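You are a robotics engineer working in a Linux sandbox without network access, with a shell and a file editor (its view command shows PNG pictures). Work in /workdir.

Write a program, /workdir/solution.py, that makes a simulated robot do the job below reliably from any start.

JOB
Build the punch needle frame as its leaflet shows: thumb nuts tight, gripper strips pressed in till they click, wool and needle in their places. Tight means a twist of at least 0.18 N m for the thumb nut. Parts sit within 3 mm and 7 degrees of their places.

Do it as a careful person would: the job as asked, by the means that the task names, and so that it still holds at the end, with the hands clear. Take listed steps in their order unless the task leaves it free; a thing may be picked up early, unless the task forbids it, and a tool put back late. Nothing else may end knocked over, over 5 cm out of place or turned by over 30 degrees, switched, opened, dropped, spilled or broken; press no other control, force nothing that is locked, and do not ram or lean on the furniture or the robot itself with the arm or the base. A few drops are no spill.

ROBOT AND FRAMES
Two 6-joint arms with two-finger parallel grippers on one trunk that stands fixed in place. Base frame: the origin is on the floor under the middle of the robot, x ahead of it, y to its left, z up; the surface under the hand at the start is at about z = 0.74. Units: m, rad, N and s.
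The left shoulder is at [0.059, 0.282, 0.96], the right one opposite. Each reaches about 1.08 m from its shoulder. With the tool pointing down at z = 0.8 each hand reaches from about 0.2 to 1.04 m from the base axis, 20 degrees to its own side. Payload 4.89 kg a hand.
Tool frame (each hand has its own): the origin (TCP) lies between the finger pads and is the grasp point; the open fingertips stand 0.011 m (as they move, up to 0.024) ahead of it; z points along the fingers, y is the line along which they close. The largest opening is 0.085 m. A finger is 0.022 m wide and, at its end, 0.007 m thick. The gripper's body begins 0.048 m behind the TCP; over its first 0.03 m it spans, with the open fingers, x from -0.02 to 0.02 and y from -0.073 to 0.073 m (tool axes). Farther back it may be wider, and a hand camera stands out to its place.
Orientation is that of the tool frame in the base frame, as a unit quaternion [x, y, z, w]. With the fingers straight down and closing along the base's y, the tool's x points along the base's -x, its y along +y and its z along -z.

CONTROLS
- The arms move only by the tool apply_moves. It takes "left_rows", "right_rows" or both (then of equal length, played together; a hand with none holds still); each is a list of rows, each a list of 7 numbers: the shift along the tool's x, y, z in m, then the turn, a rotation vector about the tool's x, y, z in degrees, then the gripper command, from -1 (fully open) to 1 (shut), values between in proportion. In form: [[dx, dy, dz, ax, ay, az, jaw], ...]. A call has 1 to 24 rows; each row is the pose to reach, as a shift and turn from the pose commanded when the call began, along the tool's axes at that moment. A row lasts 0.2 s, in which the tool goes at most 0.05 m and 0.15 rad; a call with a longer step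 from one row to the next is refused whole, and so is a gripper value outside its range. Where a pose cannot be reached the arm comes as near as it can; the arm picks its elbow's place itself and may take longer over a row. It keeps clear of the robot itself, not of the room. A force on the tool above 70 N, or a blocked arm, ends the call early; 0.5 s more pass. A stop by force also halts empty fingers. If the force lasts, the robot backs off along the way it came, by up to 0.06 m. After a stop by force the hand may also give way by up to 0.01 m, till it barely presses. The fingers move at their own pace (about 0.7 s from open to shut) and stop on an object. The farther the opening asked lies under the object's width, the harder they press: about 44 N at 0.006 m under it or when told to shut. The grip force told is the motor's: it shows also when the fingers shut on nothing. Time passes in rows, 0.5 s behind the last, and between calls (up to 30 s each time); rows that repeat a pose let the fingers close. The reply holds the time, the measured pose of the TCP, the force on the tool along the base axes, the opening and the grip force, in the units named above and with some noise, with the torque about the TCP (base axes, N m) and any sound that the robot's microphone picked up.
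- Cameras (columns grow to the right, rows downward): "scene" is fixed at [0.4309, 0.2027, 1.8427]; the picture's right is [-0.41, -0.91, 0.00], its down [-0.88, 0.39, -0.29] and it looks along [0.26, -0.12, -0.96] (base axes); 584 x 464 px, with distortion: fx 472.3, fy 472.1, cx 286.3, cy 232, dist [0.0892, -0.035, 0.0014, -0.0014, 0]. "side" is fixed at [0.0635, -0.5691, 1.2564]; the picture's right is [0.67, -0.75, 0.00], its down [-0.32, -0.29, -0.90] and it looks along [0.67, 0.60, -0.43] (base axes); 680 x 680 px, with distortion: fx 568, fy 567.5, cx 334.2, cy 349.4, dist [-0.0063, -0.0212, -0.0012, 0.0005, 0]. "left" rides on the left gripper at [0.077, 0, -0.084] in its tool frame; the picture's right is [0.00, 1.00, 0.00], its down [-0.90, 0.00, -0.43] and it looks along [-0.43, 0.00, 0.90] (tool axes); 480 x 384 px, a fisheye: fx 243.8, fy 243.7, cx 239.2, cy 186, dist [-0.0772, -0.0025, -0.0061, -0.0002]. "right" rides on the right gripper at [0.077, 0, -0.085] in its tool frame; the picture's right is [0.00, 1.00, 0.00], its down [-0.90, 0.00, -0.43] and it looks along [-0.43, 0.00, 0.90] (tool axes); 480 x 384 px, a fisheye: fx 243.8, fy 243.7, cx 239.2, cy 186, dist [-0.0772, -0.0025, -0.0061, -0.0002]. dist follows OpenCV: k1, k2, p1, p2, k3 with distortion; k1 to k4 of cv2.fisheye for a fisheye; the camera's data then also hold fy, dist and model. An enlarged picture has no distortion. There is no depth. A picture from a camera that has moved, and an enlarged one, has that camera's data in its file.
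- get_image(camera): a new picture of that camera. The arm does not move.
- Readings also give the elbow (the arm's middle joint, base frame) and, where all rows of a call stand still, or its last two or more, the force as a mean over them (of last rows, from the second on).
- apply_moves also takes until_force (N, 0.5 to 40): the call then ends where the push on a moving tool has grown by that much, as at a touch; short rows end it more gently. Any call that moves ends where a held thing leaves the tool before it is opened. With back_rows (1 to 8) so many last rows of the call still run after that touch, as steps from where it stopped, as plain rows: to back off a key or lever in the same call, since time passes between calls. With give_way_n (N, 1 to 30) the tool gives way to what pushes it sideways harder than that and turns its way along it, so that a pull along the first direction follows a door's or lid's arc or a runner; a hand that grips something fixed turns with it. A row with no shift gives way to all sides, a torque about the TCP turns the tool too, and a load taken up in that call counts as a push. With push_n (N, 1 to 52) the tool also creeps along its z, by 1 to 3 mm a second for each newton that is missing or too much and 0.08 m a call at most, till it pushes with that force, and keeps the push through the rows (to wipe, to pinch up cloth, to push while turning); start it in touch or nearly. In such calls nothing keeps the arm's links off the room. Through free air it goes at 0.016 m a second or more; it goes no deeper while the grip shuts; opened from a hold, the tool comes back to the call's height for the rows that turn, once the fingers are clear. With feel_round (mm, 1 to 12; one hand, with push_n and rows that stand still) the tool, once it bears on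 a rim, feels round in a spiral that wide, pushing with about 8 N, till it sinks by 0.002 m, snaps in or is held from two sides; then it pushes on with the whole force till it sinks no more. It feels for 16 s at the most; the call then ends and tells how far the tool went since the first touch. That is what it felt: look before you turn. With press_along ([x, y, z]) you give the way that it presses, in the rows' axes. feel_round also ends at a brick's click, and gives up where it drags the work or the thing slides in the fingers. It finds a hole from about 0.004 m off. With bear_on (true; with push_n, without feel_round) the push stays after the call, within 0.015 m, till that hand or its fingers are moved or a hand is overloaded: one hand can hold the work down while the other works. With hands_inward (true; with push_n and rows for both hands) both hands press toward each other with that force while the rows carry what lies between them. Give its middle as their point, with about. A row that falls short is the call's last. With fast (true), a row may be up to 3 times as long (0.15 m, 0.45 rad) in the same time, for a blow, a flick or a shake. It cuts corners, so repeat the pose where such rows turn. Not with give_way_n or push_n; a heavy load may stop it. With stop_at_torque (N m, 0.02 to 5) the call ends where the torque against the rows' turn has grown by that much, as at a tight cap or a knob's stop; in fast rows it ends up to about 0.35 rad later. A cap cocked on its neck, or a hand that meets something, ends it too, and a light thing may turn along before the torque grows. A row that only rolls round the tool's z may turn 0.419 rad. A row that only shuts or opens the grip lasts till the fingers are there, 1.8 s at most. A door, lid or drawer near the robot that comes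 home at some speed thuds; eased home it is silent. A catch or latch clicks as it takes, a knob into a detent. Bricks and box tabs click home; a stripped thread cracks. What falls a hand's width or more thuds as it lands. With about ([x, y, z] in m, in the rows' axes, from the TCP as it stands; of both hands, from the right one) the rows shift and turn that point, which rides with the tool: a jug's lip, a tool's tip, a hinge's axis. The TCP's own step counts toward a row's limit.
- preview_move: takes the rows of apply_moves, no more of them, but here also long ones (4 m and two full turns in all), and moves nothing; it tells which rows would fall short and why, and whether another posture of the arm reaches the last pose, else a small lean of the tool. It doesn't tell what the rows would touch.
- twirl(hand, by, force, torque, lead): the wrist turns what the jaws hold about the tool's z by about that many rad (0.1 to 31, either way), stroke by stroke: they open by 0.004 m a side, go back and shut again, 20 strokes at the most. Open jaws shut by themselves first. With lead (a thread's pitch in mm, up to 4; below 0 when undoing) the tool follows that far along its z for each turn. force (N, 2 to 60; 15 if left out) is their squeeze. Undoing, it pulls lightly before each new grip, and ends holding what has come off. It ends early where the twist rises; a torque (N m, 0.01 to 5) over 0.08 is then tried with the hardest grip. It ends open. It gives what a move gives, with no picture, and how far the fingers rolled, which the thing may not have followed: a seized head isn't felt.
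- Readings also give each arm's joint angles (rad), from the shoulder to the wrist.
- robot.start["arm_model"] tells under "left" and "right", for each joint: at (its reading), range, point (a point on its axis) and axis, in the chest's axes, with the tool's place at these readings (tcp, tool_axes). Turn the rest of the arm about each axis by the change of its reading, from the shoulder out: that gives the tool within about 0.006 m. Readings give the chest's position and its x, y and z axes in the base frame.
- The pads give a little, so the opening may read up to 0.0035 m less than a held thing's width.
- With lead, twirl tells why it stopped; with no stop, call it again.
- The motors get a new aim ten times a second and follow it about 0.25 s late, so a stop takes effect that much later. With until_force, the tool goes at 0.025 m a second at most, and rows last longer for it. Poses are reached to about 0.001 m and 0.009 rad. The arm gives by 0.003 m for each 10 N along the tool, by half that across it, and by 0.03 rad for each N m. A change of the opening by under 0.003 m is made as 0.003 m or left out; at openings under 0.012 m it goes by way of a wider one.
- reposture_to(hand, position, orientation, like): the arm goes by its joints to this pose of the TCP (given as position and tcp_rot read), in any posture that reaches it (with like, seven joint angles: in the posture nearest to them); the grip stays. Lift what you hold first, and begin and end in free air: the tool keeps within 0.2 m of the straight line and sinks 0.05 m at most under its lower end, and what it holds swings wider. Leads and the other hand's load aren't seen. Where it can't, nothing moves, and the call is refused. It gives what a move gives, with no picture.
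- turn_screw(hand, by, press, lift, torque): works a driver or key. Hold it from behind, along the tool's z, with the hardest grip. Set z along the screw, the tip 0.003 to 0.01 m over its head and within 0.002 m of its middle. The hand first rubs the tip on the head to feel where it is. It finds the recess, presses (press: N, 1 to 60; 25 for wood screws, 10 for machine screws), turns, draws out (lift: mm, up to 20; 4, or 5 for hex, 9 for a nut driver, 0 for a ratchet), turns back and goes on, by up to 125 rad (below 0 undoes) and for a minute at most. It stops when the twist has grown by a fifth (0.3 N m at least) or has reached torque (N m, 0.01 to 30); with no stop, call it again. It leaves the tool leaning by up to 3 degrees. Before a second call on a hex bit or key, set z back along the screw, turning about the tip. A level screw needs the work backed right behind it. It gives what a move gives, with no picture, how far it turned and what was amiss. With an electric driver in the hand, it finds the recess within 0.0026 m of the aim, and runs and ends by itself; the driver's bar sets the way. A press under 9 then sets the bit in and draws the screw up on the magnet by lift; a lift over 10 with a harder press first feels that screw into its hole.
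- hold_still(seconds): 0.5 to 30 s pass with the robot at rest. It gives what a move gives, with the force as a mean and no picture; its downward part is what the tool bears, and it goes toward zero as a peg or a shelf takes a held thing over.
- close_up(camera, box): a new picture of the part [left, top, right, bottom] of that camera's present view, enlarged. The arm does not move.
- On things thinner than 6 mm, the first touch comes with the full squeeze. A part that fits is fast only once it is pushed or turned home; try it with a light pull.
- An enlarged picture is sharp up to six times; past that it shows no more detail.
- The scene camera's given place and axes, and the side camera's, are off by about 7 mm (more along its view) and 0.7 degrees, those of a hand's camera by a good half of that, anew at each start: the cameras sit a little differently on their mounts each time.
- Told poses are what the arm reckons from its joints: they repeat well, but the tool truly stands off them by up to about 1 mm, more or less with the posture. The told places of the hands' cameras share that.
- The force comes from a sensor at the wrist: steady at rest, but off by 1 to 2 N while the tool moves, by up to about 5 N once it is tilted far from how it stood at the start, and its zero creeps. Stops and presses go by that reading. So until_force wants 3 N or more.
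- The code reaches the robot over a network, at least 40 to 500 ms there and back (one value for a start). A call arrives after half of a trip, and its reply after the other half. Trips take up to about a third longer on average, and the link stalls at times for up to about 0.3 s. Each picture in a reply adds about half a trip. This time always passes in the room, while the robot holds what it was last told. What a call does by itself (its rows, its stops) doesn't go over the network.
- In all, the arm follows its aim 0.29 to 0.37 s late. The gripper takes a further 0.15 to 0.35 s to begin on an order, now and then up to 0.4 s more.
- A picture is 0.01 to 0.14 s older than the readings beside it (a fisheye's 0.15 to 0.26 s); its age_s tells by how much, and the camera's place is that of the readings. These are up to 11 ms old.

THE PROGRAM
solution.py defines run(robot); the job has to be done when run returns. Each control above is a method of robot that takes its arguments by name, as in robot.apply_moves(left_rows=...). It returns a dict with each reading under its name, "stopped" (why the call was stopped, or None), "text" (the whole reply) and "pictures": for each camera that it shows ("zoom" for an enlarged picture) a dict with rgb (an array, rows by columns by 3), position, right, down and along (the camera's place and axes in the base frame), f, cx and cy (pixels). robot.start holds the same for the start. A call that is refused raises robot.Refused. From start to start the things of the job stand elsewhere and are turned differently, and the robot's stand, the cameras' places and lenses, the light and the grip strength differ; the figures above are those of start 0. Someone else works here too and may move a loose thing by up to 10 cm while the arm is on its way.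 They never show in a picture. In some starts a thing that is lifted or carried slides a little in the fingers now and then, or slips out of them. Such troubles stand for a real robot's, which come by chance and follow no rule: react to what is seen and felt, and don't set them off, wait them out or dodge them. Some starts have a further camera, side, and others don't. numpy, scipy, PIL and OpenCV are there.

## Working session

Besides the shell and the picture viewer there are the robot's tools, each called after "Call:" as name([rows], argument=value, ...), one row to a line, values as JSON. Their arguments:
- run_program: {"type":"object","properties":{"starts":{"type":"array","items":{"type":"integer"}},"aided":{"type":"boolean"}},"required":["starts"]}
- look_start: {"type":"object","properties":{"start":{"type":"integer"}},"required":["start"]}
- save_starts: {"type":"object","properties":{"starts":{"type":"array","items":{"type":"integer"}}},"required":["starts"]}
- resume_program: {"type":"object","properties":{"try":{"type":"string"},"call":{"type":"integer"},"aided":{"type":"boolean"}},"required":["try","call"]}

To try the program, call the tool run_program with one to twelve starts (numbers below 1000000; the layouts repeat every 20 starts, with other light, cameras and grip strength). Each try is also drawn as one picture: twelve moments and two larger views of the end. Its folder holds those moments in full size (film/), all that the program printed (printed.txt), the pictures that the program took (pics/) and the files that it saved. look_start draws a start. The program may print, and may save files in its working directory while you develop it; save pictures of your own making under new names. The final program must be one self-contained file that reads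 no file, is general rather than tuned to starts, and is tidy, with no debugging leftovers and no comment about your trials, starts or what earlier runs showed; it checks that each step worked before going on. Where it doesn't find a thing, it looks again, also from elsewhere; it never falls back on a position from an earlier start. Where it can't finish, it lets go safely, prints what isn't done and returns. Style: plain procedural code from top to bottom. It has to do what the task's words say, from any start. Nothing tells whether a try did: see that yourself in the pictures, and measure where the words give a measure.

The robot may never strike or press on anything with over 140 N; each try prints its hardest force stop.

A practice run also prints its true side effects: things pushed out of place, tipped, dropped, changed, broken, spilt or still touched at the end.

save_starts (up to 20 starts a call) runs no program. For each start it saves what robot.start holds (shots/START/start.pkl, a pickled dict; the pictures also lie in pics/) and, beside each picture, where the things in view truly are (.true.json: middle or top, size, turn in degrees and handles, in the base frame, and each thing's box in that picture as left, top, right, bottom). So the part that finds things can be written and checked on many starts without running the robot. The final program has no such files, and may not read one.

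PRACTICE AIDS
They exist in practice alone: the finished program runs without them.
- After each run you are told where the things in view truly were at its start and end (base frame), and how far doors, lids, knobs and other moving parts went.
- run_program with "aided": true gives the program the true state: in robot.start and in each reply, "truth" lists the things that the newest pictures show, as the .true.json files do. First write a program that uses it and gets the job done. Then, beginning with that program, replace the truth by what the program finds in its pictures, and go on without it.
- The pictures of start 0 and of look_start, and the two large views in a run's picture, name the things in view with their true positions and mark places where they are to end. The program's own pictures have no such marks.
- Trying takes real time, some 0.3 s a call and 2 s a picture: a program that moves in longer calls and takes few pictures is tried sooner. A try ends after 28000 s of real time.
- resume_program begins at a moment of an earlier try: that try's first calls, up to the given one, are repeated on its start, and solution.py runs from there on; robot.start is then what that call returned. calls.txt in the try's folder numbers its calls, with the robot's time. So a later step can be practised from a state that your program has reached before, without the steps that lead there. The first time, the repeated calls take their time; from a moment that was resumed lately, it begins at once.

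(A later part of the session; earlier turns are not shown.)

```bash
cd /workdir; cat lg.sh; cat dev/x_off.py; cat dev/u3.py; W=170 ./lg.sh 038_start168 925 985 | head -120
```

```text
#!/bin/bash
# lg.sh run from to [grep -v pattern]
awk -v a=$2 -v b=$3 '{n=substr($1,2)+0; if(n>=a&&n<=b) print}' runs/$1*/log.txt | grep -vE "${4:-^$}" | sed -E 's/ +/ /g; s/STOP:stopped in row [0-9]+ \((left|right) hand\): the force on the tool changed.*/TOUCH/; s/apply_moves //' | cut -c1-${W:-200}
OFF=[0.0]; SEEN=[]
_goal_of=goal_of
def goal_of(name,ideal):
    T=_goal_of(name,ideal)
    return shifted(T,OFF[0]*T[:3,0]) if 'strip' in name else T
_lower=lower
def lower(hand,thing,goal,depth):
    if 'strip' in thing['name'] and thing['ideal'] is not None:
        key=tuple(np.round(thing['ideal'][:2,3],2))
        if key not in SEEN:
            SEEN.append(key); OFF[0]=(0.0025,-0.002,0.003,-0.0025,0.002,-0.003)[N[0]%6]; log('   OFFSET',OFF[0])
    try: return _lower(hand,thing,goal,depth)
    finally: OFF[0]=0.0
_press_on=press_on
def press_on(strip,alongs,forces=()):
    h=_press_on(strip,alongs,forces); log('   press_on',alongs,forces,'%.1f'%(h*1e3),clicked(strip)); return h
import resource
_save=save_pics
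def save_pics(): log('MB',resource.getrusage(0).ru_maxrss//1024); _save()
from show import *
P={q['n']:q for q in pics('038_start179')}
for a,b in ((115,117),(135,137),(250,252),(289,291),(309,311)):
    pa,pb=revive(P[a]),revive(P[b]); base=named('base')[0]; B=base['pose']
    leg=min(named('leg'),key=lambda t:norm(t['pose'][:2,3]-[.886,.311]))
    out=[]
    for ps in ([pa],[pb],[pa,pb]):
        move(base,B); s=settle(ps,base,(0.002,0.002,0.0007,0.001,0.001,0.01),(0.004,0.004,0,0,0,0.02),2)
        out.append('%.2f %s'%(s,((base['pose']-B)[:3,3]*1e3).round(1)))
    print(a,'base',out); move(base,B); out=[]
    for ps in ([pa],[pb],[pa,pb]):
        G=leg['pose']=min(twins(leg,B@flat(-0.147,0.085,-0.018)),key=lambda T:apart(T,leg['pose'])[1]); s=measure(ps,leg,LYING[:1])
        out.append('%.2f %s'%(s,((leg['pose']-G)[:3,3]*1e3).round(1)))
    print('    leg',out)
[925] . right {'until_force': 4} p [760.5 -76.2 898.5] F [0.3, -0.1, 1.2] M [0.0, -0.01, 0.0] w 0.0 g 34 TOUCH
[926] . right {} p [760.1 -76.5 928. ] F [0.5, 0.3, -0.1] M [-0.06, 0.04, -0.02] w 0.0 g 35 
[926] press_on [-0.3] () 2.0 False
[927] . right {} p [760.1 -76.5 927.9] F [0.5, -0.1, -0.1] M [0.0, 0.04, -0.02] w 0.0 g 35 
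[928] . right {} p [787.8 -74.7 924. ] F [0.7, 0.0, -0.5] M [-0.01, 0.06, -0.03] w 0.0 g 34 
[929] . right {} p [789.1 -74.5 924.3] F [0.6, 0.0, -0.4] M [-0.01, 0.06, -0.02] w 0.0 g 35 
[930] . right {} p [789.2 -74.6 924.3] F [0.8, 0.4, -0.5] M [-0.06, 0.08, -0.02] w 0.0 g 35 
[930] trim [-0.9 -0.4 -0.4] [ 8. 0.2 -1.3] -> [ 0.5 -0.3 -0.1] [ 2.2 -5.9 -1.3]
[931] . right {'until_force': 4} p [788.7 -74.1 896.4] F [1.0, -0.4, 0.1] M [0.06, 0.08, -0.01] w 0.0 g 34 TOUCH
[932] . right {'push_n': 7} p [792.2 -73.5 896. ] F [-3.7, -1.0, 6.8] M [0.02, 0.19, -0.02] w 0.0 g 34 
[933] . right {} p [792.6 -73.7 896.2] F [0.0, 0.2, 1.6] M [-0.02, 0.03, -0.03] w 0.0 g 34 
[934] . right {} p [792.9 -73.7 925.7] F [0.0, 0.1, -0.4] M [-0.01, -0.02, -0.02] w 0.0 g 35 
[935] . right {} p [792.9 -73.6 925.7] F [0.2, 0.1, -0.3] M [-0.01, 0.0, -0.02] w 0.0 g 35 
[936] . right {} p [789.5 -74.5 923.5] F [0.9, -0.5, -0.1] M [0.06, 0.09, -0.04] w 0.0 g 35 
[937] . right {} p [789.5 -74.5 924.7] F [0.7, -0.7, -0.3] M [0.11, 0.05, -0.03] w 0.0 g 35 
[938] . right {} p [787.9 -74.3 924.7] F [0.5, 0.5, -0.5] M [-0.08, 0.04, -0.02] w 0.0 g 35 
[938] trim [ 0.8 -0.2 -0.9] [ 2. -1.9 0.7] -> [-0.8 0. 0.3] [ 2. -1.9 0.7]
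[939] . right {'until_force': 4} p [788.2 -74.3 896.5] F [0.9, 0.0, 0.9] M [0.01, 0.07, 0.0] w 0.0 g 33 TOUCH
[940] . right {'push_n': 22} p [788.1 -74.3 895.8] F [-2.4, -1.7, 22.3] M [-0.05, 0.43, 0.01] w 0.0 g 34 
[941] . right {} p [788.1 -74.3 896.2] F [0.4, -0.5, 4.7] M [0.01, 0.18, 0.01] w 0.0 g 33 
[942] . right {'push_n': 36} p [788.1 -74.3 895.6] F [-4.8, -2.8, 37.1] M [-0.08, 0.66, 0.03] w 0.0 g 34 
[943] . right {} p [788.1 -74.2 896.1] F [0.0, -0.7, 6.8] M [0.02, 0.21, 0.01] w 0.0 g 34 
[944] . right {'push_n': 50} p [788.2 -74.3 895.5] F [-6.7, -3.8, 49.7] M [-0.11, 0.85, 0.03] w 0.0 g 34 
[945] . right {} p [788.1 -74.3 896.1] F [1.6, 0.9, 9.7] M [0.04, 0.19, 0.01] w 0.0 g 34 
[946] . right {} p [788.2 -74.6 920.5] F [0.4, 0.1, -0.7] M [-0.03, 0.02, -0.03] w 0.0 g 35 
[946] press_on (0, 0.3, -0.3) (22, 36, 50) 0.5 False
[947] . right {} p [788.2 -74.6 920.5] F [0.4, 0.0, -0.9] M [-0.01, 0.03, -0.03] w 0.0 g 35 
[948] . right {} p [816.8 -72.9 923.9] F [0.2, 0.2, -0.3] M [-0.04, 0.0, -0.04] w 0.0 g 35 
[949] . right {} p [816.8 -72.9 924.2] F [0.3, 0.6, -0.8] M [-0.08, 0.02, -0.02] w 0.0 g 35 
[950] . right {} p [816.8 -72.6 925.2] F [-0.2, 0.5, -0.7] M [-0.09, -0.06, -0.02] w 0.0 g 35 
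[950] trim [-0.4 -0.1 -0.5] [2. 0.1 0.7] -> [-0.4 0.2 0.8] [ 2. -1.9 0.7]
[951] . right {'until_force': 4} p [817.4 -72.8 894.5] F [1.2, 0.9, 0.5] M [-0.11, 0.09, 0.0] w 0.0 g 34 TOUCH
[952] . right {} p [817. -72.7 924.6] F [1.3, 0.0, -0.9] M [0.0, 0.16, -0.03] w 0.0 g 35 
[952] press_on [0.3] () -1.8 False
[953] . right {} p [817. -72.8 924.6] F [1.1, 0.0, -0.7] M [-0.01, 0.13, -0.03] w 0.0 g 35 
[954] . right {} p [759.2 -75.4 924.4] F [0.4, 0.1, -0.3] M [-0.02, 0.04, -0.01] w 0.0 g 35 
[955] . right {} p [761.2 -75.9 924.2] F [-0.5, 0.5, -0.4] M [-0.08, -0.11, -0.01] w 0.0 g 34 
[956] . right {} p [760.3 -76.5 924.3] F [-0.4, 1.2, -0.2] M [-0.17, -0.08, -0.02] w 0.0 g 35 
[956] trim [-1.1 0.4 0. ] [ 2.1 -3.9 0.7] -> [ 0. -0.7 -0.1] [ 2. -1.9 0.7]
[957] . right {'until_force': 4} p [759.8 -75.6 898.3] F [0.9, -0.8, 0.0] M [0.1, 0.07, 0.0] w 0.0 g 34 TOUCH
[958] . right {} p [760.2 -76.4 928.4] F [0.0, -0.3, -1.1] M [0.02, -0.04, -0.02] w 0.0 g 35 
[958] press_on [-0.3] () 2.3 False
[959] . right {} p [760.1 -76.3 928.3] F [0.2, 0.0, -1.3] M [-0.02, -0.01, -0.02] w 0.0 g 35 
[960] . right {} p [787.7 -74.8 924.6] F [0.4, -0.1, -0.2] M [0.0, 0.04, -0.03] w 0.0 g 35 
[961] . right {} p [789.2 -73.3 924.6] F [0.3, 0.0, -0.6] M [-0.02, 0.02, -0.01] w 0.0 g 35 
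[962] . right {} p [789.1 -74.7 924.6] F [0.1, 0.5, -0.6] M [-0.07, 0.01, -0.02] w 0.0 g 35 
[962] trim [-1. -0.5 0.2] [ 2. 0.1 -1.3] -> [ 0.4 -0.4 0.2] [ 2. -1.9 0.7]
[963] . right {'until_force': 4} p [789. -74.4 896.5] F [0.3, 0.0, 0.9] M [-0.03, -0.01, 0.0] w 0.0 g 34 TOUCH
[964] . right {'push_n': 7} p [791.9 -74.1 896.2] F [-3.4, -0.7, 7.2] M [-0.02, 0.22, 0.0] w 0.0 g 34 
[965] . right {} p [792.9 -74.2 895.9] F [-0.5, -0.6, 2.3] M [0.05, 0.03, 0.0] w 0.0 g 34 
[966] . right {} p [792.7 -74.3 925.4] F [0.7, -0.8, -1.1] M [0.11, 0.07, -0.03] w 0.0 g 34 
[967] . right {} p [792.6 -74.3 925.3] F [0.7, -0.5, -1.3] M [0.07, 0.07, -0.03] w 0.0 g 35 
[968] . right {} p [789.7 -74.1 923.1] F [0.9, 0.0, -0.2] M [0.02, 0.11, -0.02] w 0.0 g 34 
[969] . right {} p [789.1 -74.7 924.4] F [0.4, 0.1, -0.8] M [-0.01, 0.04, -0.03] w 0.0 g 35 
[970] . right {} p [789.1 -74.6 924.4] F [0.5, -0.3, -0.6] M [0.04, 0.04, -0.03] w 0.0 g 34 
[970] trim [ 1. 0.2 -1.3] [ 2. -1.9 0.7] -> [ 0.4 -0.3 0. ] [ 2. -1.9 0.7]
[971] . right {'until_force': 4} p [788.7 -74.8 896.5] F [-0.2, -0.3, 0.6] M [0.06, -0.01, -0.02] w 0.0 g 34 TOUCH
[972] . right {'push_n': 22} p [788.5 -74.9 895.8] F [-3.2, -1.7, 22.0] M [-0.02, 0.31, 0.01] w 0.0 g 34 
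[973] . right {} p [788.5 -74.8 896.1] F [-0.6, -0.5, 5.9] M [0.02, 0.09, -0.01] w 0.0 g 34 
[974] . right {'push_n': 36} p [788.5 -74.8 895.6] F [-5.9, -3.1, 36.3] M [-0.02, 0.5, 0.01] w 0.0 g 35 
[975] . right {} p [788.5 -74.8 896.1] F [-1.1, -0.5, 6.1] M [0.0, 0.05, 0.01] w 0.0 g 34 
[976] . right {'push_n': 50} p [788.6 -74.8 895.5] F [-7.7, -4.0, 49.5] M [-0.05, 0.71, 0.02] w 0.0 g 34 
[977] . right {} p [788.6 -74.8 896. ] F [-1.3, -1.1, 9.8] M [0.02, 0.15, 0.02] w 0.0 g 34 
[978] . right {} p [788.3 -75.1 920.8] F [1.0, 0.9, -0.6] M [-0.13, 0.13, -0.02] w 0.0 g 34 
[978] press_on (0, 0.3, -0.3) (22, 36, 50) 0.6 False
[978] ! the short strip does not click in
[978] Setback: the short strip does not click in.
[981] fit check_base base 0.81 d [ 0.2 -0.3 -0. ] [0 0 0] at [788.7 8.4 764. ] 
[984] fit relocate wide tray 0.95 d [0. 0. 0.2] [0 0 0] at [ 764.1 -322.7 740.6] 
```

```bash
cd /workdir; cat src/p1_arm.py
```

```text
# ---------------------------------------------------------------- the arms

HANDS = {"left": 1, "right": -1}
OTHER = {"left": "right", "right": "left"}
DOWN = pose(turn=(0, np.pi, 0))
COMPASS = np.arange(8) * np.pi / 4
LEANS = [(0, 0, 0)] + [(size * np.cos(a), size * np.sin(a), 0) for size in (0.2, 0.4, 0.6) for a in COMPASS]
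WIDEST = 0.085
GIVE = 0.00045  # how far the arm yields to each newton

link, readings = {}, {}  # the robot, its cameras' data and the kept overview; its latest readings
tool, aim, jaws = {}, {}, {}  # for each hand: the measured pose, the commanded pose and the commanded opening
clicks = []  # where the hands were when a click was heard


def note(reply):
    """Takes in the readings of a reply; held things move with their hands."""
    readings.update(reply)
    for hand in HANDS:
        turn = Rotation.from_quat(readings[hand + "_tcp_rot"]).as_rotvec()
        tool[hand] = pose(readings[hand + "_position"], turn)
        if "snap" in str(reply.get("heard")):
            clicks.append(tool[hand][:3, 3])
    for thing in things:
        if thing["hand"]:
            thing["pose"] = tool[thing["hand"]] @ thing["grip"]
    return reply


def clicked(thing):
    """Whether it is a strip, and a click has been heard while a hand worked there."""
    return "strip" in thing["name"] and any(norm(click - middle_of(thing)) < 0.075 for click in clicks)


def call(control, **arguments):
    """Works one of the robot's controls."""
    try:
        return note(getattr(link["robot"], control)(**arguments))
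    except link["robot"].Refused as refusal:
        raise Setback(f"{control} was refused: {refusal}")


def posture(hand, poses):
    """For tool poses: the reach to spare, the last joint's angle, the arm's heading, and points
    along wrist and forearm. The spare reach is negative where a joint would near its limit."""
    side, z = HANDS[hand], poses[:, :3, 2]
    shoulder = np.array([0.06, 0.42 * side, 0.96])
    wrist = poses[:, :3, 3] - 0.242 * z
    out = wrist - shoulder
    radius = norm(out[:, :2], axis=1)
    heading = np.arctan2(out[:, 1], out[:, 0]) + side * np.arcsin(0.1336 / np.maximum(radius, 0.14))
    across = np.c_[-np.sin(heading), np.cos(heading), 0 * heading]
    ahead = unit(np.cross(z, across))
    knuckle = wrist - 0.0997 * ahead
    forearm = knuckle + 0.1336 * side * across
    stretch = norm(forearm - shoulder, axis=1)
    roll = np.arctan2(-(poses[:, :3, 0] * np.cross(z, ahead)).sum(1), -(poses[:, :3, 0] * ahead).sum(1))
    sound = ((np.abs(roll) < 2.95) & (np.abs((z * across).sum(1)) < 0.93) & (stretch > 0.27)
             & (radius > 0.25) & (np.abs(heading) < 1.7) & (ahead[:, 2] > -0.9))
    joints = np.stack([wrist + 0.08 * z, wrist, knuckle, forearm], 1)
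    return np.where(sound, 0.8155 - stretch, -1), roll, heading, joints


def fingertip(opening):
    """How far the fingertips stand ahead of the TCP."""
    return 0.011 + 0.935 * (np.sqrt(0.05715 ** 2 - (opening / 2 - 0.0049) ** 2) - 0.043)


def gripper(opening):
    """The gripper's blocks in the tool frame: fingertips, fingers, knuckles, then palm, body and camera."""
    gap, tip = opening * 500, fingertip(opening) * 1000
    pairs = [(22, 7, tip - 6, tip, gap + 3.5), (22, 13, tip - 40, tip - 6, gap + 6.5),
             (39, 30, tip - 58, tip - 38, gap + 16), (39, 50, -90, tip - 58, 40 + gap / 5)]
    return np.array([box(*pair[:4], y=side * pair[4]) for pair in pairs for side in (-1, 1)]
                    + [box(40, 50, -70, -48), box(60, 75, -100, -62), rod(80, -170, -100),
                       box(34, 30, -115, -75, 83), box(50, 40, -125, -105, 50), box(24, 40, -120, -75, -48)])


@lru_cache
def balls_at(opening):
    spacings = [0.005] * 2 + [0.008] * 2 + [0.018] * 4 + [0.008] + [0.024] * 5
    radii = [0.0008] * 2 + [0.0025] * 2 + [0.009] * 4 + [0.004] + [0.012] * 5
    shells = map(shell, gripper(opening), spacings, radii)
    return np.vstack([np.c_[points, np.full(len(points), radius)] for points, radius in zip(shells, radii)])


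def gripper_balls(opening):
    """The gripper as balls in the tool frame: rows of x, y, z and radius."""
    return balls_at(round(opening * 2000) / 2000)


def clearance(packed, T, balls, enough):
    """The least gap between balls that ride at pose T and the blocks, up to enough."""
    points, least = put(T, balls[:, :3]), enough
    middle = points.mean(0)
    packed = near(packed, middle, (norm(points - middle, axis=1) + balls[:, 3]).max() + enough)
    if len(packed[0]):
        least = min(least, (distances(packed, points) - balls[:, 3]).min())
    return least


def arm_clearance(packed, joints):
    """For each posture: the gap between the arm and the blocks."""
    return distances(packed, joints.reshape(-1, 3)).min(0).reshape(len(joints), -1).min(1) - 0.06


def hand_balls(hand):
    """The hand as it is now, with what it holds."""
    balls, load = gripper_balls(readings[hand + "_opening"]), held_by(hand)
    if load:
        points = put(load["grip"], load["kind"]["hull"])
        balls = np.vstack([balls, np.c_[points, np.full(len(points), 0.002)]])
    return balls


def slide(start, end, step):
    """Poses along a straight line and the shortest turn."""
    turn, shift = turn_of(end @ inv(start)), end[:3, 3] - start[:3, 3]
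    count = int(max(norm(shift) / step, norm(turn) / 0.1)) + 1
    return [shifted(turned(start, turn * k / count, start[:3, 3]), shift * k / count) for k in range(1, count + 1)]


def glide(hand, start, end, step):
    """Poses along a straight line, turning the way round that keeps the wrist within its range."""
    _, roll, heading, _ = posture(hand, np.array([start, end]))
    ends = []
    for T in (start, end):
        lean = unit(np.cross(-UP, T[:3, 2])) * np.arccos(np.clip(-T[2, 2], -1, 1))
        level = pose(turn=-lean) @ T @ DOWN
        ends.append(np.r_[T[:3, 3], lean, np.arctan2(level[1, 0], level[0, 0])])
    change = ends[1] - ends[0]
    change[6] += 2 * np.pi * round((np.diff(heading - roll)[0] - change[6]) / (2 * np.pi))
    count = int(max(norm(change[:3]) / step, (norm(change[3:6]) + abs(change[6])) / 0.135)) + 1
    steps = [ends[0] + change * k / count for k in range(1, count + 1)]
    return [pose(s[:3], s[3:6]) @ flat(0, 0, 0, s[6]) @ DOWN for s in steps]


def rows(hand, poses):
    """The rows of apply_moves that lead through the poses."""
    steps = inv(aim[hand]) @ np.array(poses)
    jaw = np.full(len(steps), np.clip(1 - 2 * jaws[hand] / WIDEST, -1, 1))
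    return {hand + "_rows": np.c_[steps[:, :3, 3], np.degrees(turn_of(steps)), jaw].tolist()}


def apart(a, b):
    """The distance and the angle between two poses."""
    return norm(a[:3, 3] - b[:3, 3]), norm(turn_of(a @ inv(b)))


def holds(hand, thing):
    return readings[hand + "_opening"] > thing["width"] - 0.0055 and readings[hand + "_grip_force"] > 3


def steer(hand, poses, **options):
    """Sends the hand through the poses and checks its load; returns why it was stopped, if it was."""
    stopped, load = call("apply_moves", **rows(hand, poses), **options)["stopped"], held_by(hand)
    if load and not holds(hand, load):
        aim[hand] = tool[hand]
        set_jaws(hand, jaws[hand])  # a stop by force may merely have halted the fingers
    if load and not holds(hand, load):
        lose(load)
        raise Setback(f"the {load['name']} has slipped out")
    return stopped


def follow(hand, poses):
    """Moves through free air and comes to rest."""
    poses = list(poses) + [poses[-1]]
    for first in range(0, len(poses), 22):
        stretch = poses[first:first + 22]
        stopped = steer(hand, stretch)
        aim[hand] = stretch[-1]
        off, askew = apart(aim[hand], tool[hand])
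        if stopped or (off > 0.0015 or askew > 0.015) and norm(readings[hand + "_contact_force"]) < 4:
            aim[hand] = tool[hand]
        if stopped or off > 0.015 or askew > 0.1:
            raise Setback(f"the {hand} hand did not get through: {stopped or 'it fell short'}")


def feel(hand, shift, force=5.0, step=0.005):
    """Moves in a straight line until something is touched; returns the length that was left."""
    start, way = aim[hand], unit(shift)
    poses = slide(start, shifted(start, shift), max(step, norm(shift) / 23))
    if not steer(hand, poses, until_force=force):
        aim[hand] = poses[-1]
        return 0.0
    gone = (tool[hand] - start)[:3, 3] @ way
    aim[hand] = shifted(start, gone * way)
    return max(norm(shift) - gone, 1e-4)


def rise(hand, height):
    """Lifts the hand by feel; False if something holds it down."""
    return feel(hand, height * UP, 8) == 0


def press(hand, force, seconds, shift=(0, 0, 0), **options):
    """Presses straight down with that force, moving by shift meanwhile, then eases off."""
    shares = np.clip(np.linspace(-0.4, 1, round(seconds * 5)), 0, 1)
    poses = [shifted(aim[hand], share * np.array(shift)) for share in shares]
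    stopped = steer(hand, poses, push_n=force, press_along=(-aim[hand][2, :3]).tolist(), **options)
    bearing = shifted(aim[hand], (tool[hand] - aim[hand])[:3, 3])
    aim[hand] = bearing
    if not stopped:
        aim[hand] = shifted(bearing, -GIVE * readings[hand + "_contact_force"][2] * UP)
        follow(hand, [bearing])


def set_jaws(hand, opening):
    """Opens or shuts the fingers; returns the opening that they reach."""
    jaws[hand] = opening
    if call("apply_moves", **rows(hand, [aim[hand]] * 2))["stopped"]:
        aim[hand] = tool[hand]
    return readings[hand + "_opening"]


def climbs(hand, T, height, step):
    """Ways from a pose up to that height: straight, drawing in toward the shoulder as a stretched arm must,
    or stepping out from under something first."""
    rise, inward = max(height - T[2, 3], 0), unit(([0.06, 0.42 * HANDS[hand], 0] - T[:3, 3]) * [1, 1, 0])
    bends = [(min(straight, rise) * UP, min(back, rise) * inward)
             for straight, back in ((0, 0), (0, 0.03), (0, 0.08), (0.03, 0.04), (0.07, 0.04), (0.03, 0.1), (0.07, 0.1))]
    bends += [(size * np.array([np.cos(a), np.sin(a), 0]),) * 2 for size in (0.04, 0.09) for a in COMPASS]
    for to_knee, aside in bends:
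        knee, top = shifted(T, to_knee), shifted(T, rise * UP + aside)
        yield [T, *slide(T, knee, 0.75 * step), *slide(knee, top, 0.75 * step)]


def hand_bodies(hand):
    """The hand and what it holds, as blocks with their poses."""
    loads = [(t["kind"]["solids"], t["pose"]) for t in things if t["hand"] == hand]
    return [(gripper(readings[hand + "_opening"]), tool[hand])] + loads


def travel(hand, goal, alone=True):
    """Takes the hand, with its load, to the goal by the lowest way that is clear and within reach:
    it rises, crosses and sinks again."""
    if alone:
        park(OTHER[hand])
    start, step = aim[hand], 0.022 if held_by(hand) else 0.04
    packed, balls = obstacles(more=hand_bodies(OTHER[hand])), hand_balls(hand)
    ends = [(T, clearance(packed, T, balls, 0.012)) for T in (start, goal)]
    least_spare = min(posture(hand, start[None])[0][0], 0)

    def is_free(way, needed):
        spare, roll, _, joints = posture(hand, np.array(way))
        return (spare.min() >= least_spare and np.abs(np.diff(roll)).max() < 1
                and arm_clearance(packed, joints).min() >= 0
                and all(clearance(packed, T, balls, needed) >= needed
                        for a, b in zip(way, way[1:]) for T in slide(a, b, 0.014)))

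    for margin, height in itertools.product((0.012, 0.007), np.arange(min(start[2, 3], goal[2, 3]), 1.25, 0.02)):
        ups, downs = ([*itertools.islice((way for way in climbs(hand, T, height, step)
                                          if is_free(way, min(gap, margin) - 0.002)), 2)] for T, gap in ends)
        for up, down in itertools.product(ups, downs):
            across = glide(hand, up[-1], down[-1], step)
            if is_free([up[-1], *across], margin):
                way = [*up, *across, *down[::-1]]
                return follow(hand, [b for a, b in zip(way, way[1:]) if sum(apart(a, b)) > 1e-6] or [goal])
    raise Setback(f"the {hand} hand has no clear way")


def park(hand):
    """Takes a hand out of the way, to its own side."""
    resting = flat(0.38, 0.56 * HANDS[hand], 1.1) @ DOWN
    if apart(aim[hand], resting)[0] > 0.02:
        travel(hand, resting, alone=False)
```

```bash
cd /workdir; cat src/p2_see.py | sed -n 1,420p
```

```text
# ---------------------------------------------------------------- seeing

LENS = pose((0.077, 0, -0.0845), (0, -0.4457, 0)) @ pose(turn=(0, 0, np.pi / 2))
SIGHT = unit(np.array([-0.22, 0, 1]))  # a line of sight that passes the fingers
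GOOD, CLEAR = 0.45, 0.76  # qualities of a fit: to be believed, and beyond doubt

mount = {hand: np.eye(4) for hand in HANDS}  # how each camera sits off its told place
wood = {hand: np.array([0.23, -0.37, 5.24]) for hand in HANDS}  # the base's tint in each camera


def pixels(picture, points):
    """Where points, given in the camera's frame, show in the picture."""
    return points[..., :2] / np.maximum(points[..., 2:], 1e-3) * picture["f"] + picture["centre"]


def eye_of(picture):
    """The true pose of the camera that took a picture."""
    return picture["told"] @ mount[picture["hand"]]


def sample(image, at):
    """The image at those pixels, and which of them lie in it."""
    column, row = np.rint(at[..., 0]).astype(int), np.rint(at[..., 1]).astype(int)
    inside = (column > 2) & (row > 2) & (column < image.shape[1] - 3) & (row < image.shape[0] - 3)
    return image[row * inside, column * inside], inside


def snap(hand, points, margin=0.01):
    """An enlarged picture of the points, with a mask of what the hands leave free."""
    camera = link["cameras"][hand]
    local = put(inv(tool[hand] @ LENS), points)
    angle = np.minimum(np.arctan2(norm(local[:, :2], axis=1), local[:, 2]), 0.8)
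    at = unit(local[:, :2]) * (angle * (1 + camera["dist"][0] * angle ** 2) * camera["f"])[:, None]
    height, width = camera["rgb"].shape[:2]
    half = np.clip(np.ptp(at, axis=0).max() / 2 + margin / norm(local, axis=1).min() * camera["f"], 30, 165)
    middle = (at.min(0) + at.max(0)) / 2 + [camera["cx"], camera["cy"]]
    middle = np.clip(middle, half, [width - half, height - half])
    shot = call("close_up", camera=hand, box=[int(v) for v in (*middle - half, *middle + half)])["pictures"]["zoom"]
    axes = Rotation.from_matrix(np.stack([shot["right"], shot["down"], shot["along"]], 1))
    picture = dict(hand=hand, told=pose(shot["position"], axes.as_rotvec()), f=shot["f"],
                   centre=np.array([shot["cx"], shot["cy"]]), rgb=shot["rgb"], maps={},
                   smooth=cv2.GaussianBlur(shot["rgb"].astype(np.float32), (0, 0), 0.7))
    free = np.ones(shot["rgb"].shape[:2], np.uint8)
    for block in gripper(readings[hand + "_opening"])[:9]:
        corners = put(inv(eye_of(picture)) @ tool[hand], shell(block, 1.0, -0.002))
        at = np.clip(pixels(picture, corners), -3000, 3000).astype(np.int32)
        cv2.fillConvexPoly(free, cv2.convexHull(at), 0)
    picture["free"] = free
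    picture["beside"] = [(gripper(readings[OTHER[hand] + "_opening"]), tool[OTHER[hand]])]
    return picture


def outline(kind, eye):
    """Points and directions along the edges that an eye (in the thing's frame) sees of it."""
    edges = [kind["edges"]]
    for block in kind["solids"][kind["solids"][:, 6] > 0]:
        away = (eye - block[:3])[:2]
        radius_at_eye = block[3:5].mean() + (block[4] - block[3]) * (eye[2] - block[2]) / (2 * block[5])
        for side in (-1, 1) if norm(away) > 1.1 * abs(radius_at_eye) else ():
            angle = np.arctan2(away[1], away[0]) + side * np.arccos(radius_at_eye / norm(away))
            out = np.array([np.cos(angle), np.sin(angle), 0])
            edges.append(stroke(block[:3] + out * block[3] - UP * block[5],
                                block[:3] + out * block[4] + UP * block[5], kind["spacing"]))
    edges = np.vstack(edges)
    return edges[~hidden(kind["own"], edges[:, :3], eye, 0.0003)]


def screens(picture, thing):
    """What may hide a thing in a picture: the other things, held or not, and the other hand."""
    return pack(picture["beside"] + [(t["kind"]["solids"], t["pose"]) for t in things if t is not thing])


def unhidden(picture, screen, seen_as, points):
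    """Which of a thing's points show; seen_as is its pose in the camera's frame."""
    eye = eye_of(picture)
    free, inside = sample(picture["free"], pixels(picture, put(seen_as, points)))
    return inside & (free > 0) & ~hidden(screen, put(eye @ seen_as, points), eye[:3, 3], 0.0007)


def match_edges(picture, kind, screen, seen_as, width):
    """Pairs the outline with the steps in colour nearby: points, normals, pixels and weights."""
    edges = outline(kind, inv(seen_as)[:3, 3])
    edges = edges[unhidden(picture, screen, seen_as, edges[:, :3])]
    at = pixels(picture, put(seen_as, edges[:, :3]))
    along = unit(pixels(picture, put(seen_as, edges[:, :3] + 1e-4 * edges[:, 3:])) - at)
    normal = along[:, ::-1] * [1, -1]
    if not len(edges):
        return edges[:, :3], normal, at, np.zeros(0)
    offsets = np.arange(-int(2.5 * width) - 3, int(2.5 * width) + 4)
    profile = 0
    for aside in (-1.2, 0, 1.2):
        line = ((at + aside * along)[:, None] + offsets[:, None] * normal[:, None]).astype(np.float32)
        profile += cv2.remap(picture["smooth"], line, None, cv2.INTER_LINEAR, borderMode=cv2.BORDER_REPLICATE) / 3
    change = norm(profile[:, 2:] - profile[:, :-2], axis=2)
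    before, here, after = change[:, :-2], change[:, 1:-1], change[:, 2:]
    peak = (here > before) & (here >= after) & (here > 7)
    offsets = offsets[2:-2] + peak * 0.5 * (before - after) / np.minimum(before - 2 * here + after, -1e-6)
    best = np.arange(len(at)), (np.minimum(here * peak, 60) * np.exp(-0.5 * (offsets / (1.5 * width)) ** 2)).argmax(1)
    return edges[:, :3], normal, at + offsets[best][:, None] * normal, np.minimum((here * peak)[best], 40) / 40


def align(views, seen_as, leeway, reach):
    """Fits x so that for each of the views (picture, thing) the thing, at its pose seen_as(x) in the camera's
    frame, meets the edges. leeway is how far each x is likely from 0; reach is how far off the edges may be, in m."""
    x, leeway = np.zeros(len(leeway)), np.array(leeway)
    screen = [screens(picture, thing) for picture, thing in views]
    widest = max(reach * p["f"] / norm(put(T, t["kind"]["middle"])) for (p, t), T in zip(views, seen_as(x)))
    for width in np.r_[np.geomspace(max(widest, 1.5), 1, 6), 1]:
        pairs = [match_edges(p, t["kind"], s, T, width) for (p, t), s, T in zip(views, screen, seen_as(x))]

        def misfit(x):
            return np.concatenate([((pixels(p, put(T, points)) - at) * normal).sum(1)
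                                   for (p, _), T, (points, normal, at, _) in zip(views, seen_as(x), pairs)])

        errors, strength, step = misfit(x), np.concatenate([pair[3] for pair in pairs]), 0 * x
        slopes = np.stack([(misfit(x + 1e-5 * axis) - errors) / 1e-5 for axis in np.eye(len(x))], 1)
        for _ in range(6):
            weights = 0.1 * strength / (1 + ((errors + slopes @ step) / width) ** 2) ** 2 / width
            normal_matrix = slopes.T @ (slopes * weights[:, None]) + np.diag(leeway ** -2.0)
            step = -np.linalg.solve(normal_matrix, slopes.T @ (weights * errors) + x / leeway ** 2)
        x = x + step
    return x


def tints(rgb):
    """Colours as log red/green, log blue/green and log green."""
    logs = np.log(rgb.astype(np.float32) + 8)
    return np.stack([logs[..., 0] - logs[..., 1], logs[..., 2] - logs[..., 1], logs[..., 1]], -1)


def likeness(rgb, hand, kind, lenience=1.0):
    """From 0 to 1: how well colours go with that kind of thing."""
    tint, spread = kind["tint"]
    spread = spread * lenience * np.interp(rgb[..., :1], (240, 253), (1, 1.8))
    return np.exp(-(((tints(rgb) - wood[hand] - tint) / spread) ** 2).sum(-1) ** 2 / 8)


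def quality(picture, parts):
    """From 0 to 1: how well the picture's edges and colours bear out the parts at their poses."""
    found = []
    for part in parts:
        kind, seen_as, screen = part["kind"], inv(eye_of(picture)) @ part["pose"], screens(picture, part)
        slack = max(1.2, 0.0007 * picture["f"] / norm(put(seen_as, kind["middle"])))
        points, normal, at, strength = match_edges(picture, kind, screen, seen_as, slack / 1.2)
        met = (norm(pixels(picture, put(seen_as, points)) - at, axis=1) < slack) * np.minimum(2 * strength, 1)
        skin = kind["skin"][~hidden(kind["own"], kind["skin"], inv(seen_as)[:3, 3], 0.0003)]
        skin = skin[unhidden(picture, screen, seen_as, skin)]
        colours = sample(picture["smooth"], pixels(picture, put(seen_as, skin)))[0]
        found.append((met, normal, likeness(colours, picture["hand"], kind)))
    met, normal, alike = (np.concatenate(column) for column in zip(*found))
    if len(met) < 20 or len(alike) < 3:
        return 0.0
    by_direction = inv(normal.T @ normal + np.eye(2)) @ ((normal.T * met) @ normal + 0.5 * np.eye(2))
    weakest = np.linalg.eigvals(by_direction).real.min()
    return met.mean() ** 0.65 * weakest ** 0.35 * min(1, (0.7 if parts[0].get("hand") else 0.5) + alike.mean())


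def refit(pictures, thing, leeway, reach, frame=None):
    """Corrects a thing's pose (the base's with the legs and rails on it); leeway holds for shifts and turns
    in frame (default: about its middle, in base axes). Returns the worst of the pictures' qualities."""
    frame = pose(middle_of(thing)) if frame is None else frame
    move(thing, thing["pose"])
    parts = [thing] + [t for t in riders(thing) if t["name"] in ("leg", "long rail", "short rail")]
    views = list(itertools.product(pictures, parts))
    chains = [(inv(eye_of(p)) @ frame, inv(frame) @ t["pose"]) for p, t in views]

    def seen_as(x):
        change = pose(x[:3], x[3:])
        return [outer @ change @ inner for outer, inner in chains]

    x = align(views, seen_as, leeway, reach)
    move(thing, frame @ pose(x[:3], x[3:]) @ chains[0][1])
    return min(quality(picture, parts) for picture in pictures)


def settle(pictures, thing, leeway, scatter, tries, frame=None, enough=CLEAR):
    """Refits a thing, and until the fit is good enough does so again from poses scattered around; keeps the best."""
    frame = pose(middle_of(thing)) if frame is None else frame
    start, chance = thing["pose"], np.random.default_rng(0)
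    best = (-1, 0.0, start)
    for k in range(tries):
        size = 0 if k < 2 else 0.3 + 0.7 * k / tries
        x = size * chance.normal(size=6) * scatter
        around = best[2] if k % 2 else start
        thing["pose"] = frame @ pose(x[:3], x[3:]) @ inv(frame) @ around
        score = refit(pictures, thing, leeway, 0.003, frame)
        change = inv(frame) @ thing["pose"] @ inv(start) @ frame
        far = norm(np.r_[change[:3, 3], turn_of(change)] / np.add(scatter, leeway))
        best = max(best, (score - 0.04 * far, score, thing["pose"]), key=lambda trial: trial[0])
        if best[1] > enough:
            break
    move(thing, best[2])
    return best[1]


def coarse_maps(picture, scale):
    """The picture shrunk, and for eight directions how clear an edge runs near each pixel."""
    if scale not in picture["maps"]:
        small = cv2.resize(picture["smooth"], None, fx=scale, fy=scale, interpolation=cv2.INTER_AREA)
        dx, dy = (cv2.Sobel(small, -1, *order) / 4 for order in ((1, 0), (0, 1)))
        change = [norm(np.cos(a) * dx + np.sin(a) * dy, axis=2) for a in np.arange(8) * np.pi / 8]
        clear = np.clip((np.stack(change, -1) - np.stack(change[4:] + change[:4], -1) - 4) / 24, 0, 1)
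        clear = 0.6 * cv2.dilate(clear, np.ones((3, 3))) + 0.4 * clear
        free = cv2.resize(picture["free"], small.shape[1::-1], interpolation=cv2.INTER_NEAREST)
        picture["maps"][scale] = small, np.float32(np.vstack(clear.transpose(2, 0, 1))), np.float32(free)
    return picture["maps"][scale]


def guesses(picture, name, around, radius, upset=False):
    """Likely poses of such a thing within radius of a point, each after its rough score.
    An upset thing may lie on any side, and on top of others; a long one may lean on them.
    In a narrow search for it, colours that are somewhat off will do."""
    kind, eye = KINDS[name], eye_of(picture)
    view, step = inv(eye), np.clip(kind["size"] / 50, 0.002, 0.006)
    scale = min(1.0, round(2 * norm(eye[:3, 3] - around) / picture["f"] / step * 20) / 20 + 0.05)
    small, clear, free = coarse_maps(picture, scale)
    somewhat = 0.6 * likeness(small, picture["hand"], kind, 1.8) * (upset and radius < 0.15)
    alike = np.float32(np.maximum(likeness(small, picture["hand"], kind), somewhat)) * free
    alike_nearby = cv2.dilate(alike, np.ones([int(0.032 / step) + 1] * 2))
    spots = grid(*[np.arange(-radius, radius + step, step) + middle for middle in around[:2]], [TABLE])
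    spots = spots[distances(pack(furniture.values()), spots + 0.01 * UP).min(0) > 0]
    if name not in FIXTURES:
        spots[:, 2] = floor_at(spots)
    if upset:
        tops = np.c_[spots[:, :2], top_at(spots, 0.3 * kind["size"])]
        spots = np.vstack([spots, tops[tops[:, 2] > TABLE + 0.04]])
    beside_tall = upset and (top_at(spots, 0.4 * kind["size"]) > spots[:, 2] + 0.06)

    def where(points, shifts):
        """The shrunk picture's pixels of the points, for each of the shifts."""
        local = [np.add.outer(a, b, dtype=np.float32) for a, b in zip(put(view, shifts).T, view[:3, :3] @ points.T)]
        zoom, centre = np.float32(picture["f"] * scale) / local[2], np.float32((picture["centre"] + 0.5) * scale - 0.5)
        return local[0] * zoom + centre[0], local[1] * zoom + centre[1]

    def read(image, at):
        return cv2.remap(image, *at, cv2.INTER_NEAREST)

    found, rests = [], kind["rests"][:None if upset else 1]
    slopes = (0.4, 0.65) if upset and kind["size"] > 0.15 else ()
    leaning = [resting(kind["hull"], pose(turn=(0, slope, 0)) @ rest) for slope in slopes for rest in rests]
    for k, rest in enumerate(rests + leaning):
        upright = rest[2, 2] > 0.99
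        span = 2 * np.pi / (kind["folds"] if upright else 1)
        extent = norm(put(rest, kind["hull"])[:, :2], axis=1).max()
        count = 1 if upright and kind["folds"] > 4 else int(span * extent / step / 1.5) + 1
        yaws = np.linspace(0, span, count, endpoint=False)
        hopeful, inside = sample(alike_nearby, np.hstack(where(put(rest, [kind["middle"]]), spots)))
        places = spots[inside & (hopeful > 0.5) & (beside_tall | (k < len(rests)))]
        tiles = np.floor((places[:, :2] - around[:2]) / max(0.08, extent) + 0.5) @ [1, 100]
        for tile, yaw in itertools.product(np.unique(tiles), yaws):
            shifts = places[tiles == tile]
            T = flat(0, 0, 0, yaw) @ rest
            local_eye = put(inv(T), eye[:3, 3] - shifts.mean(0))
            skin = kind["skin"][::len(kind["skin"]) // 60 + 1]
            at = where(put(T, skin[~hidden(kind["own"], skin, local_eye, 0.0003)]), shifts)
            colour = np.minimum(read(alike, at).sum(1) / np.maximum(read(free, at).sum(1), 1) / 0.7, 1)
            shifts, colour = shifts[colour > 0.5], colour[colour > 0.5]
            if not len(shifts):
                continue
            edges = outline(kind, local_eye)
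            edges = edges[::len(edges) // 70 + 1]
            at = where(put(T, edges[:, :3]), shifts)
            ahead = where(put(T, edges[:, :3] + 1e-3 * edges[:, 3:]), shifts[:1])
            direction = np.rint(np.arctan2(at[0][:1] - ahead[0], ahead[1] - at[1][:1]) * 8 / np.pi) % 8
            shown = read(free, at)
            edge = (read(clear, (at[0], at[1] + direction * len(free))) * shown).sum(1)
            scores = colour * edge / np.maximum(shown.sum(1), 0.8 * len(edges))
            found += [(scores[i], k, shifted(T, shifts[i])) for i in np.argsort(-scores)[:40] if scores[i] > 0.25]
    best, tried, sides = [], [], []
    for score, k, T in sorted(found, key=lambda entry: -entry[0]):
        wanted = len(best) < 10 or sides.count(k) < 2
        if wanted and all(norm((T - S)[:3, 3]) > 4 * step or (T * S)[:3, :3].sum() < 2.7 for S in tried):
            tried.append(T)
            if all(may_be_pushed_aside(t, name) or sunk_in(dict(kind=kind, pose=T), t) < 0.35 for t in named(*HOLDS)):
                best.append((score, T))
                sides.append(k)
    return best


def upset_guesses(picture, name, around, radius):
    """The guesses for an upset thing, also as it would come to rest along the same line of sight."""
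    kind, eye = KINDS[name], eye_of(picture)[:3, 3]
    for score, T in guesses(picture, name, around, radius, True):
        if kind["size"] > 0.15 and abs(T[2, 0]) > 0.3:
            upper = kind["balls"][put(T, kind["hull"])[:, 2] > put(T, kind["middle"])[2]]
            if clearance(obstacles(), T, upper, 0.015) < 0.015:
                yield score, T
            continue
        rested, middle = come_to_rest(kind, T), put(T, kind["middle"])
        lift = (put(rested, kind["middle"]) - middle)[2]
        if lift > -0.015:
            yield score, T
        if abs(lift) > 0.002:
            nearer = (eye - middle) * lift / (eye - middle)[2]
            yield score, come_to_rest(kind, shifted(T, nearer * [1, 1, 0]))
            yield score, shifted(rested, nearer * [1, 1, 0])


# Leeways: how far a pose is likely to be off, as three shifts and three turns.
LEVEL = (0.01, 0.01, 0.001, 0.002, 0.002, 0.1)
UNSURE = (0.01, 0.01, 0.008, 0.015, 0.015, 0.1)
CLOSE = (0.002, 0.002, 0.001, 0.002, 0.002, 0.02)
SWAYING = (0.002, 0.002, 0.0001, 0.001, 0.001, 0.005)
# Stages of a fit (bar, leeway, scatter, tries): flat or anyhow on the table; unmoved, slid or swung in the fingers.
LYING = [(0, (0.004, 0.004, 0.001, 0.002, 0.002, 0.04), (0.004, 0.004, 0.001, 0, 0, 0.04), 6),
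         (CLEAR, (0.005, 0.005, 0.005, 0.04, 0.04, 0.05), (0.005, 0.005, 0.005, 0.06, 0.06, 0.06), 16)]
HELD = [(0, (0.001, 0.0005, 0.0003, 0.002, 0.003, 0.004), (0, 0, 0, 0, 0, 0), 1),
        (CLEAR, (0.003, 0.001, 0.001, 0.004, 0.03, 0.01), (0.007, 0, 0.007, 0, 0.15, 0), 36),
        (GOOD, (0.003, 0.001, 0.003, 0.004, 0.1, 0.01), (0.007, 0, 0.007, 0, 0.9, 0), 50)]


def lies_low(kind, T):
    """Whether a thing lies flat on the table or a floor."""
    return np.abs(T[2, :3]).max() > 0.9999 and put(T, kind["hull"])[:, 2].min() < floor_at(T[None, :3, 3])[0] + 0.002


def spot(views, name, upset=False, leeway=LEVEL):
    """Adds and returns the clearest such thing, not known yet, in the views (picture, point, radius); or None."""
    kind, trials, finds = KINDS[name], [], []
    reach, scatter = np.clip(kind["size"] / 60, 0.002, 0.005), max(0.003, kind["size"] / 30)
    for picture, around, radius in views:
        for rough, T in (upset_guesses if upset else guesses)(picture, name, around, radius):
            trial, raised = dict(name=name, kind=kind, pose=T), upset and not lies_low(kind, T)
            score = refit([picture], trial, UNSURE if raised else leeway, reach)
            if score > (0.3 if raised else GOOD) and has_room(trial):
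                trials.append((score + 2 * rough, rough, picture, trial, raised))
    for _, rough, picture, trial, raised in sorted(trials, key=lambda entry: -entry[0])[:5 if upset else 1]:
        spread = (scatter, scatter, 0.005 * raised, 0, 0, 0.01)
        score = settle([picture], trial, UNSURE if raised else leeway, spread, 30, enough=0.9)
        if score > GOOD and has_room(trial):
            finds.append((score + rough - 0.03 * raised, trial["pose"]))
    return add(name, max(finds, key=lambda pair: pair[0])[1]) if finds else None


def relocate(picture, fixture):
    """Finds a fixture again that may have been moved; it keeps its pose unless it clearly was."""
    before, trials = fixture["pose"], []
    for _, T in [(1, before)] + guesses(picture, fixture["name"], before[:3, 3], 0.13):
        T = flat(*T[:2, 3], before[2, 3], turn_of(T)[2])
        fixture["pose"] = min((T, T @ flat(0, 0, 0, np.pi)), key=lambda T: apart(T, before)[1])
        trials.append((refit([picture], fixture, LEVEL, 0.005) + 0.03 * (not trials), fixture["pose"]))
    fixture["pose"] = max(trials, key=lambda pair: pair[0])[1]
    score = settle([picture], fixture, LEVEL, (0.01, 0.01, 0, 0, 0, 0.01), 30, enough=0.9)
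    off, askew = apart(fixture["pose"], before)
    move(fixture, fixture["pose"] if score > GOOD and (off > 0.003 or askew > 0.015) else before)


def viewpoint(hand, point, distance, like):
    """A tool pose, as like the given one as reach and room allow, whose camera looks at the point."""
    poses, costs = [], []
    for lean, yaw in itertools.product(LEANS, np.arange(-5, 7) * np.pi / 6):
        T = pose(turn=lean) @ flat(0, 0, 0, yaw) @ pose(turn=turn_of(like))
        poses.append(shifted(T, point - put(T, LENS[:3, 3] + distance * SIGHT)))
        costs.append(norm(lean) + 0.3 * abs(yaw))
    spare, _, _, joints = posture(hand, np.array(poses))
    packed, balls = obstacles(), hand_balls(hand)
    usable = (spare > 0.01) & (arm_clearance(packed, joints) > 0.02)
    for k in np.argsort(costs):
        if usable[k] and poses[k][2, 2] < -0.5 and clearance(packed, poses[k], balls, 0.02) >= 0.02:
            return poses[k]
    raise Setback(f"the {hand} hand cannot look there")


def look(hand, point, distance, radius, like=DOWN):
    """Goes to look at what lies within radius of a point."""
    travel(hand, viewpoint(hand, point, distance, like))
    return snap(hand, point + radius * np.array([[1, 0, 0], [-1, 0, 0], [0, 1, 0], [0, -1, 0]]), 0)


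def calibrate(hand, base):
    """Finds how the camera truly sits on the hand, and the wood's colour, from views of the base."""
    pictures, sightings = [], []
    views = (0, 0, 0, 0.4), (1.4, 0.3, 0.04, 0.3), (0, -0.3, 0, 0.27), (-1.4, 0, -0.04, 0.3)
    for yaw, lean, aside, distance in views:
        point = put(base["pose"], (aside, 0, 0))
        like = flat(0, 0, 0, yaw) @ DOWN @ pose(turn=(0, lean, 0))
        picture = look(hand, point, distance, 0.2, like)
        before = base["pose"]
        forget(base)
        seen = spot([(picture, before[:3, 3], 0.025)], "base", leeway=UNSURE)
        things[:] = [t for t in things if t["name"] != "base"] + [base]
        if seen:
            pictures.append(picture)
            sightings.append(inv(eye_of(picture)) @ seen["pose"])
    if len(pictures) < 3:
        raise Setback("the base does not show where it was")
    corners = shell(base["kind"]["solids"][0], 1.0)
    leeway = np.array([0.02, 0.02, 0.001, 1e-4, 1e-4, 0.1] + [0.004] * 3 + [0.008] * 3)

    def seen_as(x):
        return [inv(p["told"] @ pose(x[6:9], x[9:])) @ base["pose"] @ pose(x[:3], x[3:6]) for p in pictures]

    def misfit(x):
        errors = [pixels(p, put(T, corners)) - pixels(p, put(S, corners))
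                  for p, T, S in zip(pictures, seen_as(x), sightings)]
        return np.r_[np.ravel(errors) / 3, x / leeway]

    rough = least_squares(misfit, np.zeros(12), x_scale=leeway, loss="soft_l1").x
    x = rough + align([(picture, base) for picture in pictures], lambda x: seen_as(rough + x), leeway, 0.004)
    base["pose"], mount[hand] = base["pose"] @ pose(x[:3], x[3:6]), pose(x[6:9], x[9:])
    if min(quality(picture, [base]) for picture in pictures) < GOOD:
        raise Setback("the views of the base do not agree")
    board = grid(np.linspace(-0.12, 0.1, 20), np.linspace(-0.06, 0.06, 20), [0])
    at = pixels(pictures[0], put(inv(eye_of(pictures[0])) @ base["pose"], board))
    wood[hand] = np.median(tints(sample(pictures[0]["smooth"], at)[0]), 0)


def find_pins(pictures, strip):
    """Rolls a strip's pose to the side on which the pictures show its rows of pins."""
    kind, T = strip["kind"], strip["pose"]
    along = np.arange(0.005 - kind["size"] / 2, kind["size"] / 2 - 0.005, 0.0005)
    rolls = [turned(T, T[:3, 0] * k * np.pi / 2, middle_of(strip)) for k in range(4)]
    ripples = []
    for roll in rolls:
        ripple = 0
        for picture, row in itertools.product(pictures, (-0.0035, 0, 0.0035)):
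            seen_as, strongest = inv(eye_of(picture)) @ roll, 0
            for aside, height in itertools.product((-0.0007, 0, 0.0007), (0.0145, 0.0153)):
                line = grid(along, [row + aside], [height])
                shows = unhidden(picture, screens(picture, strip), seen_as, line)
```

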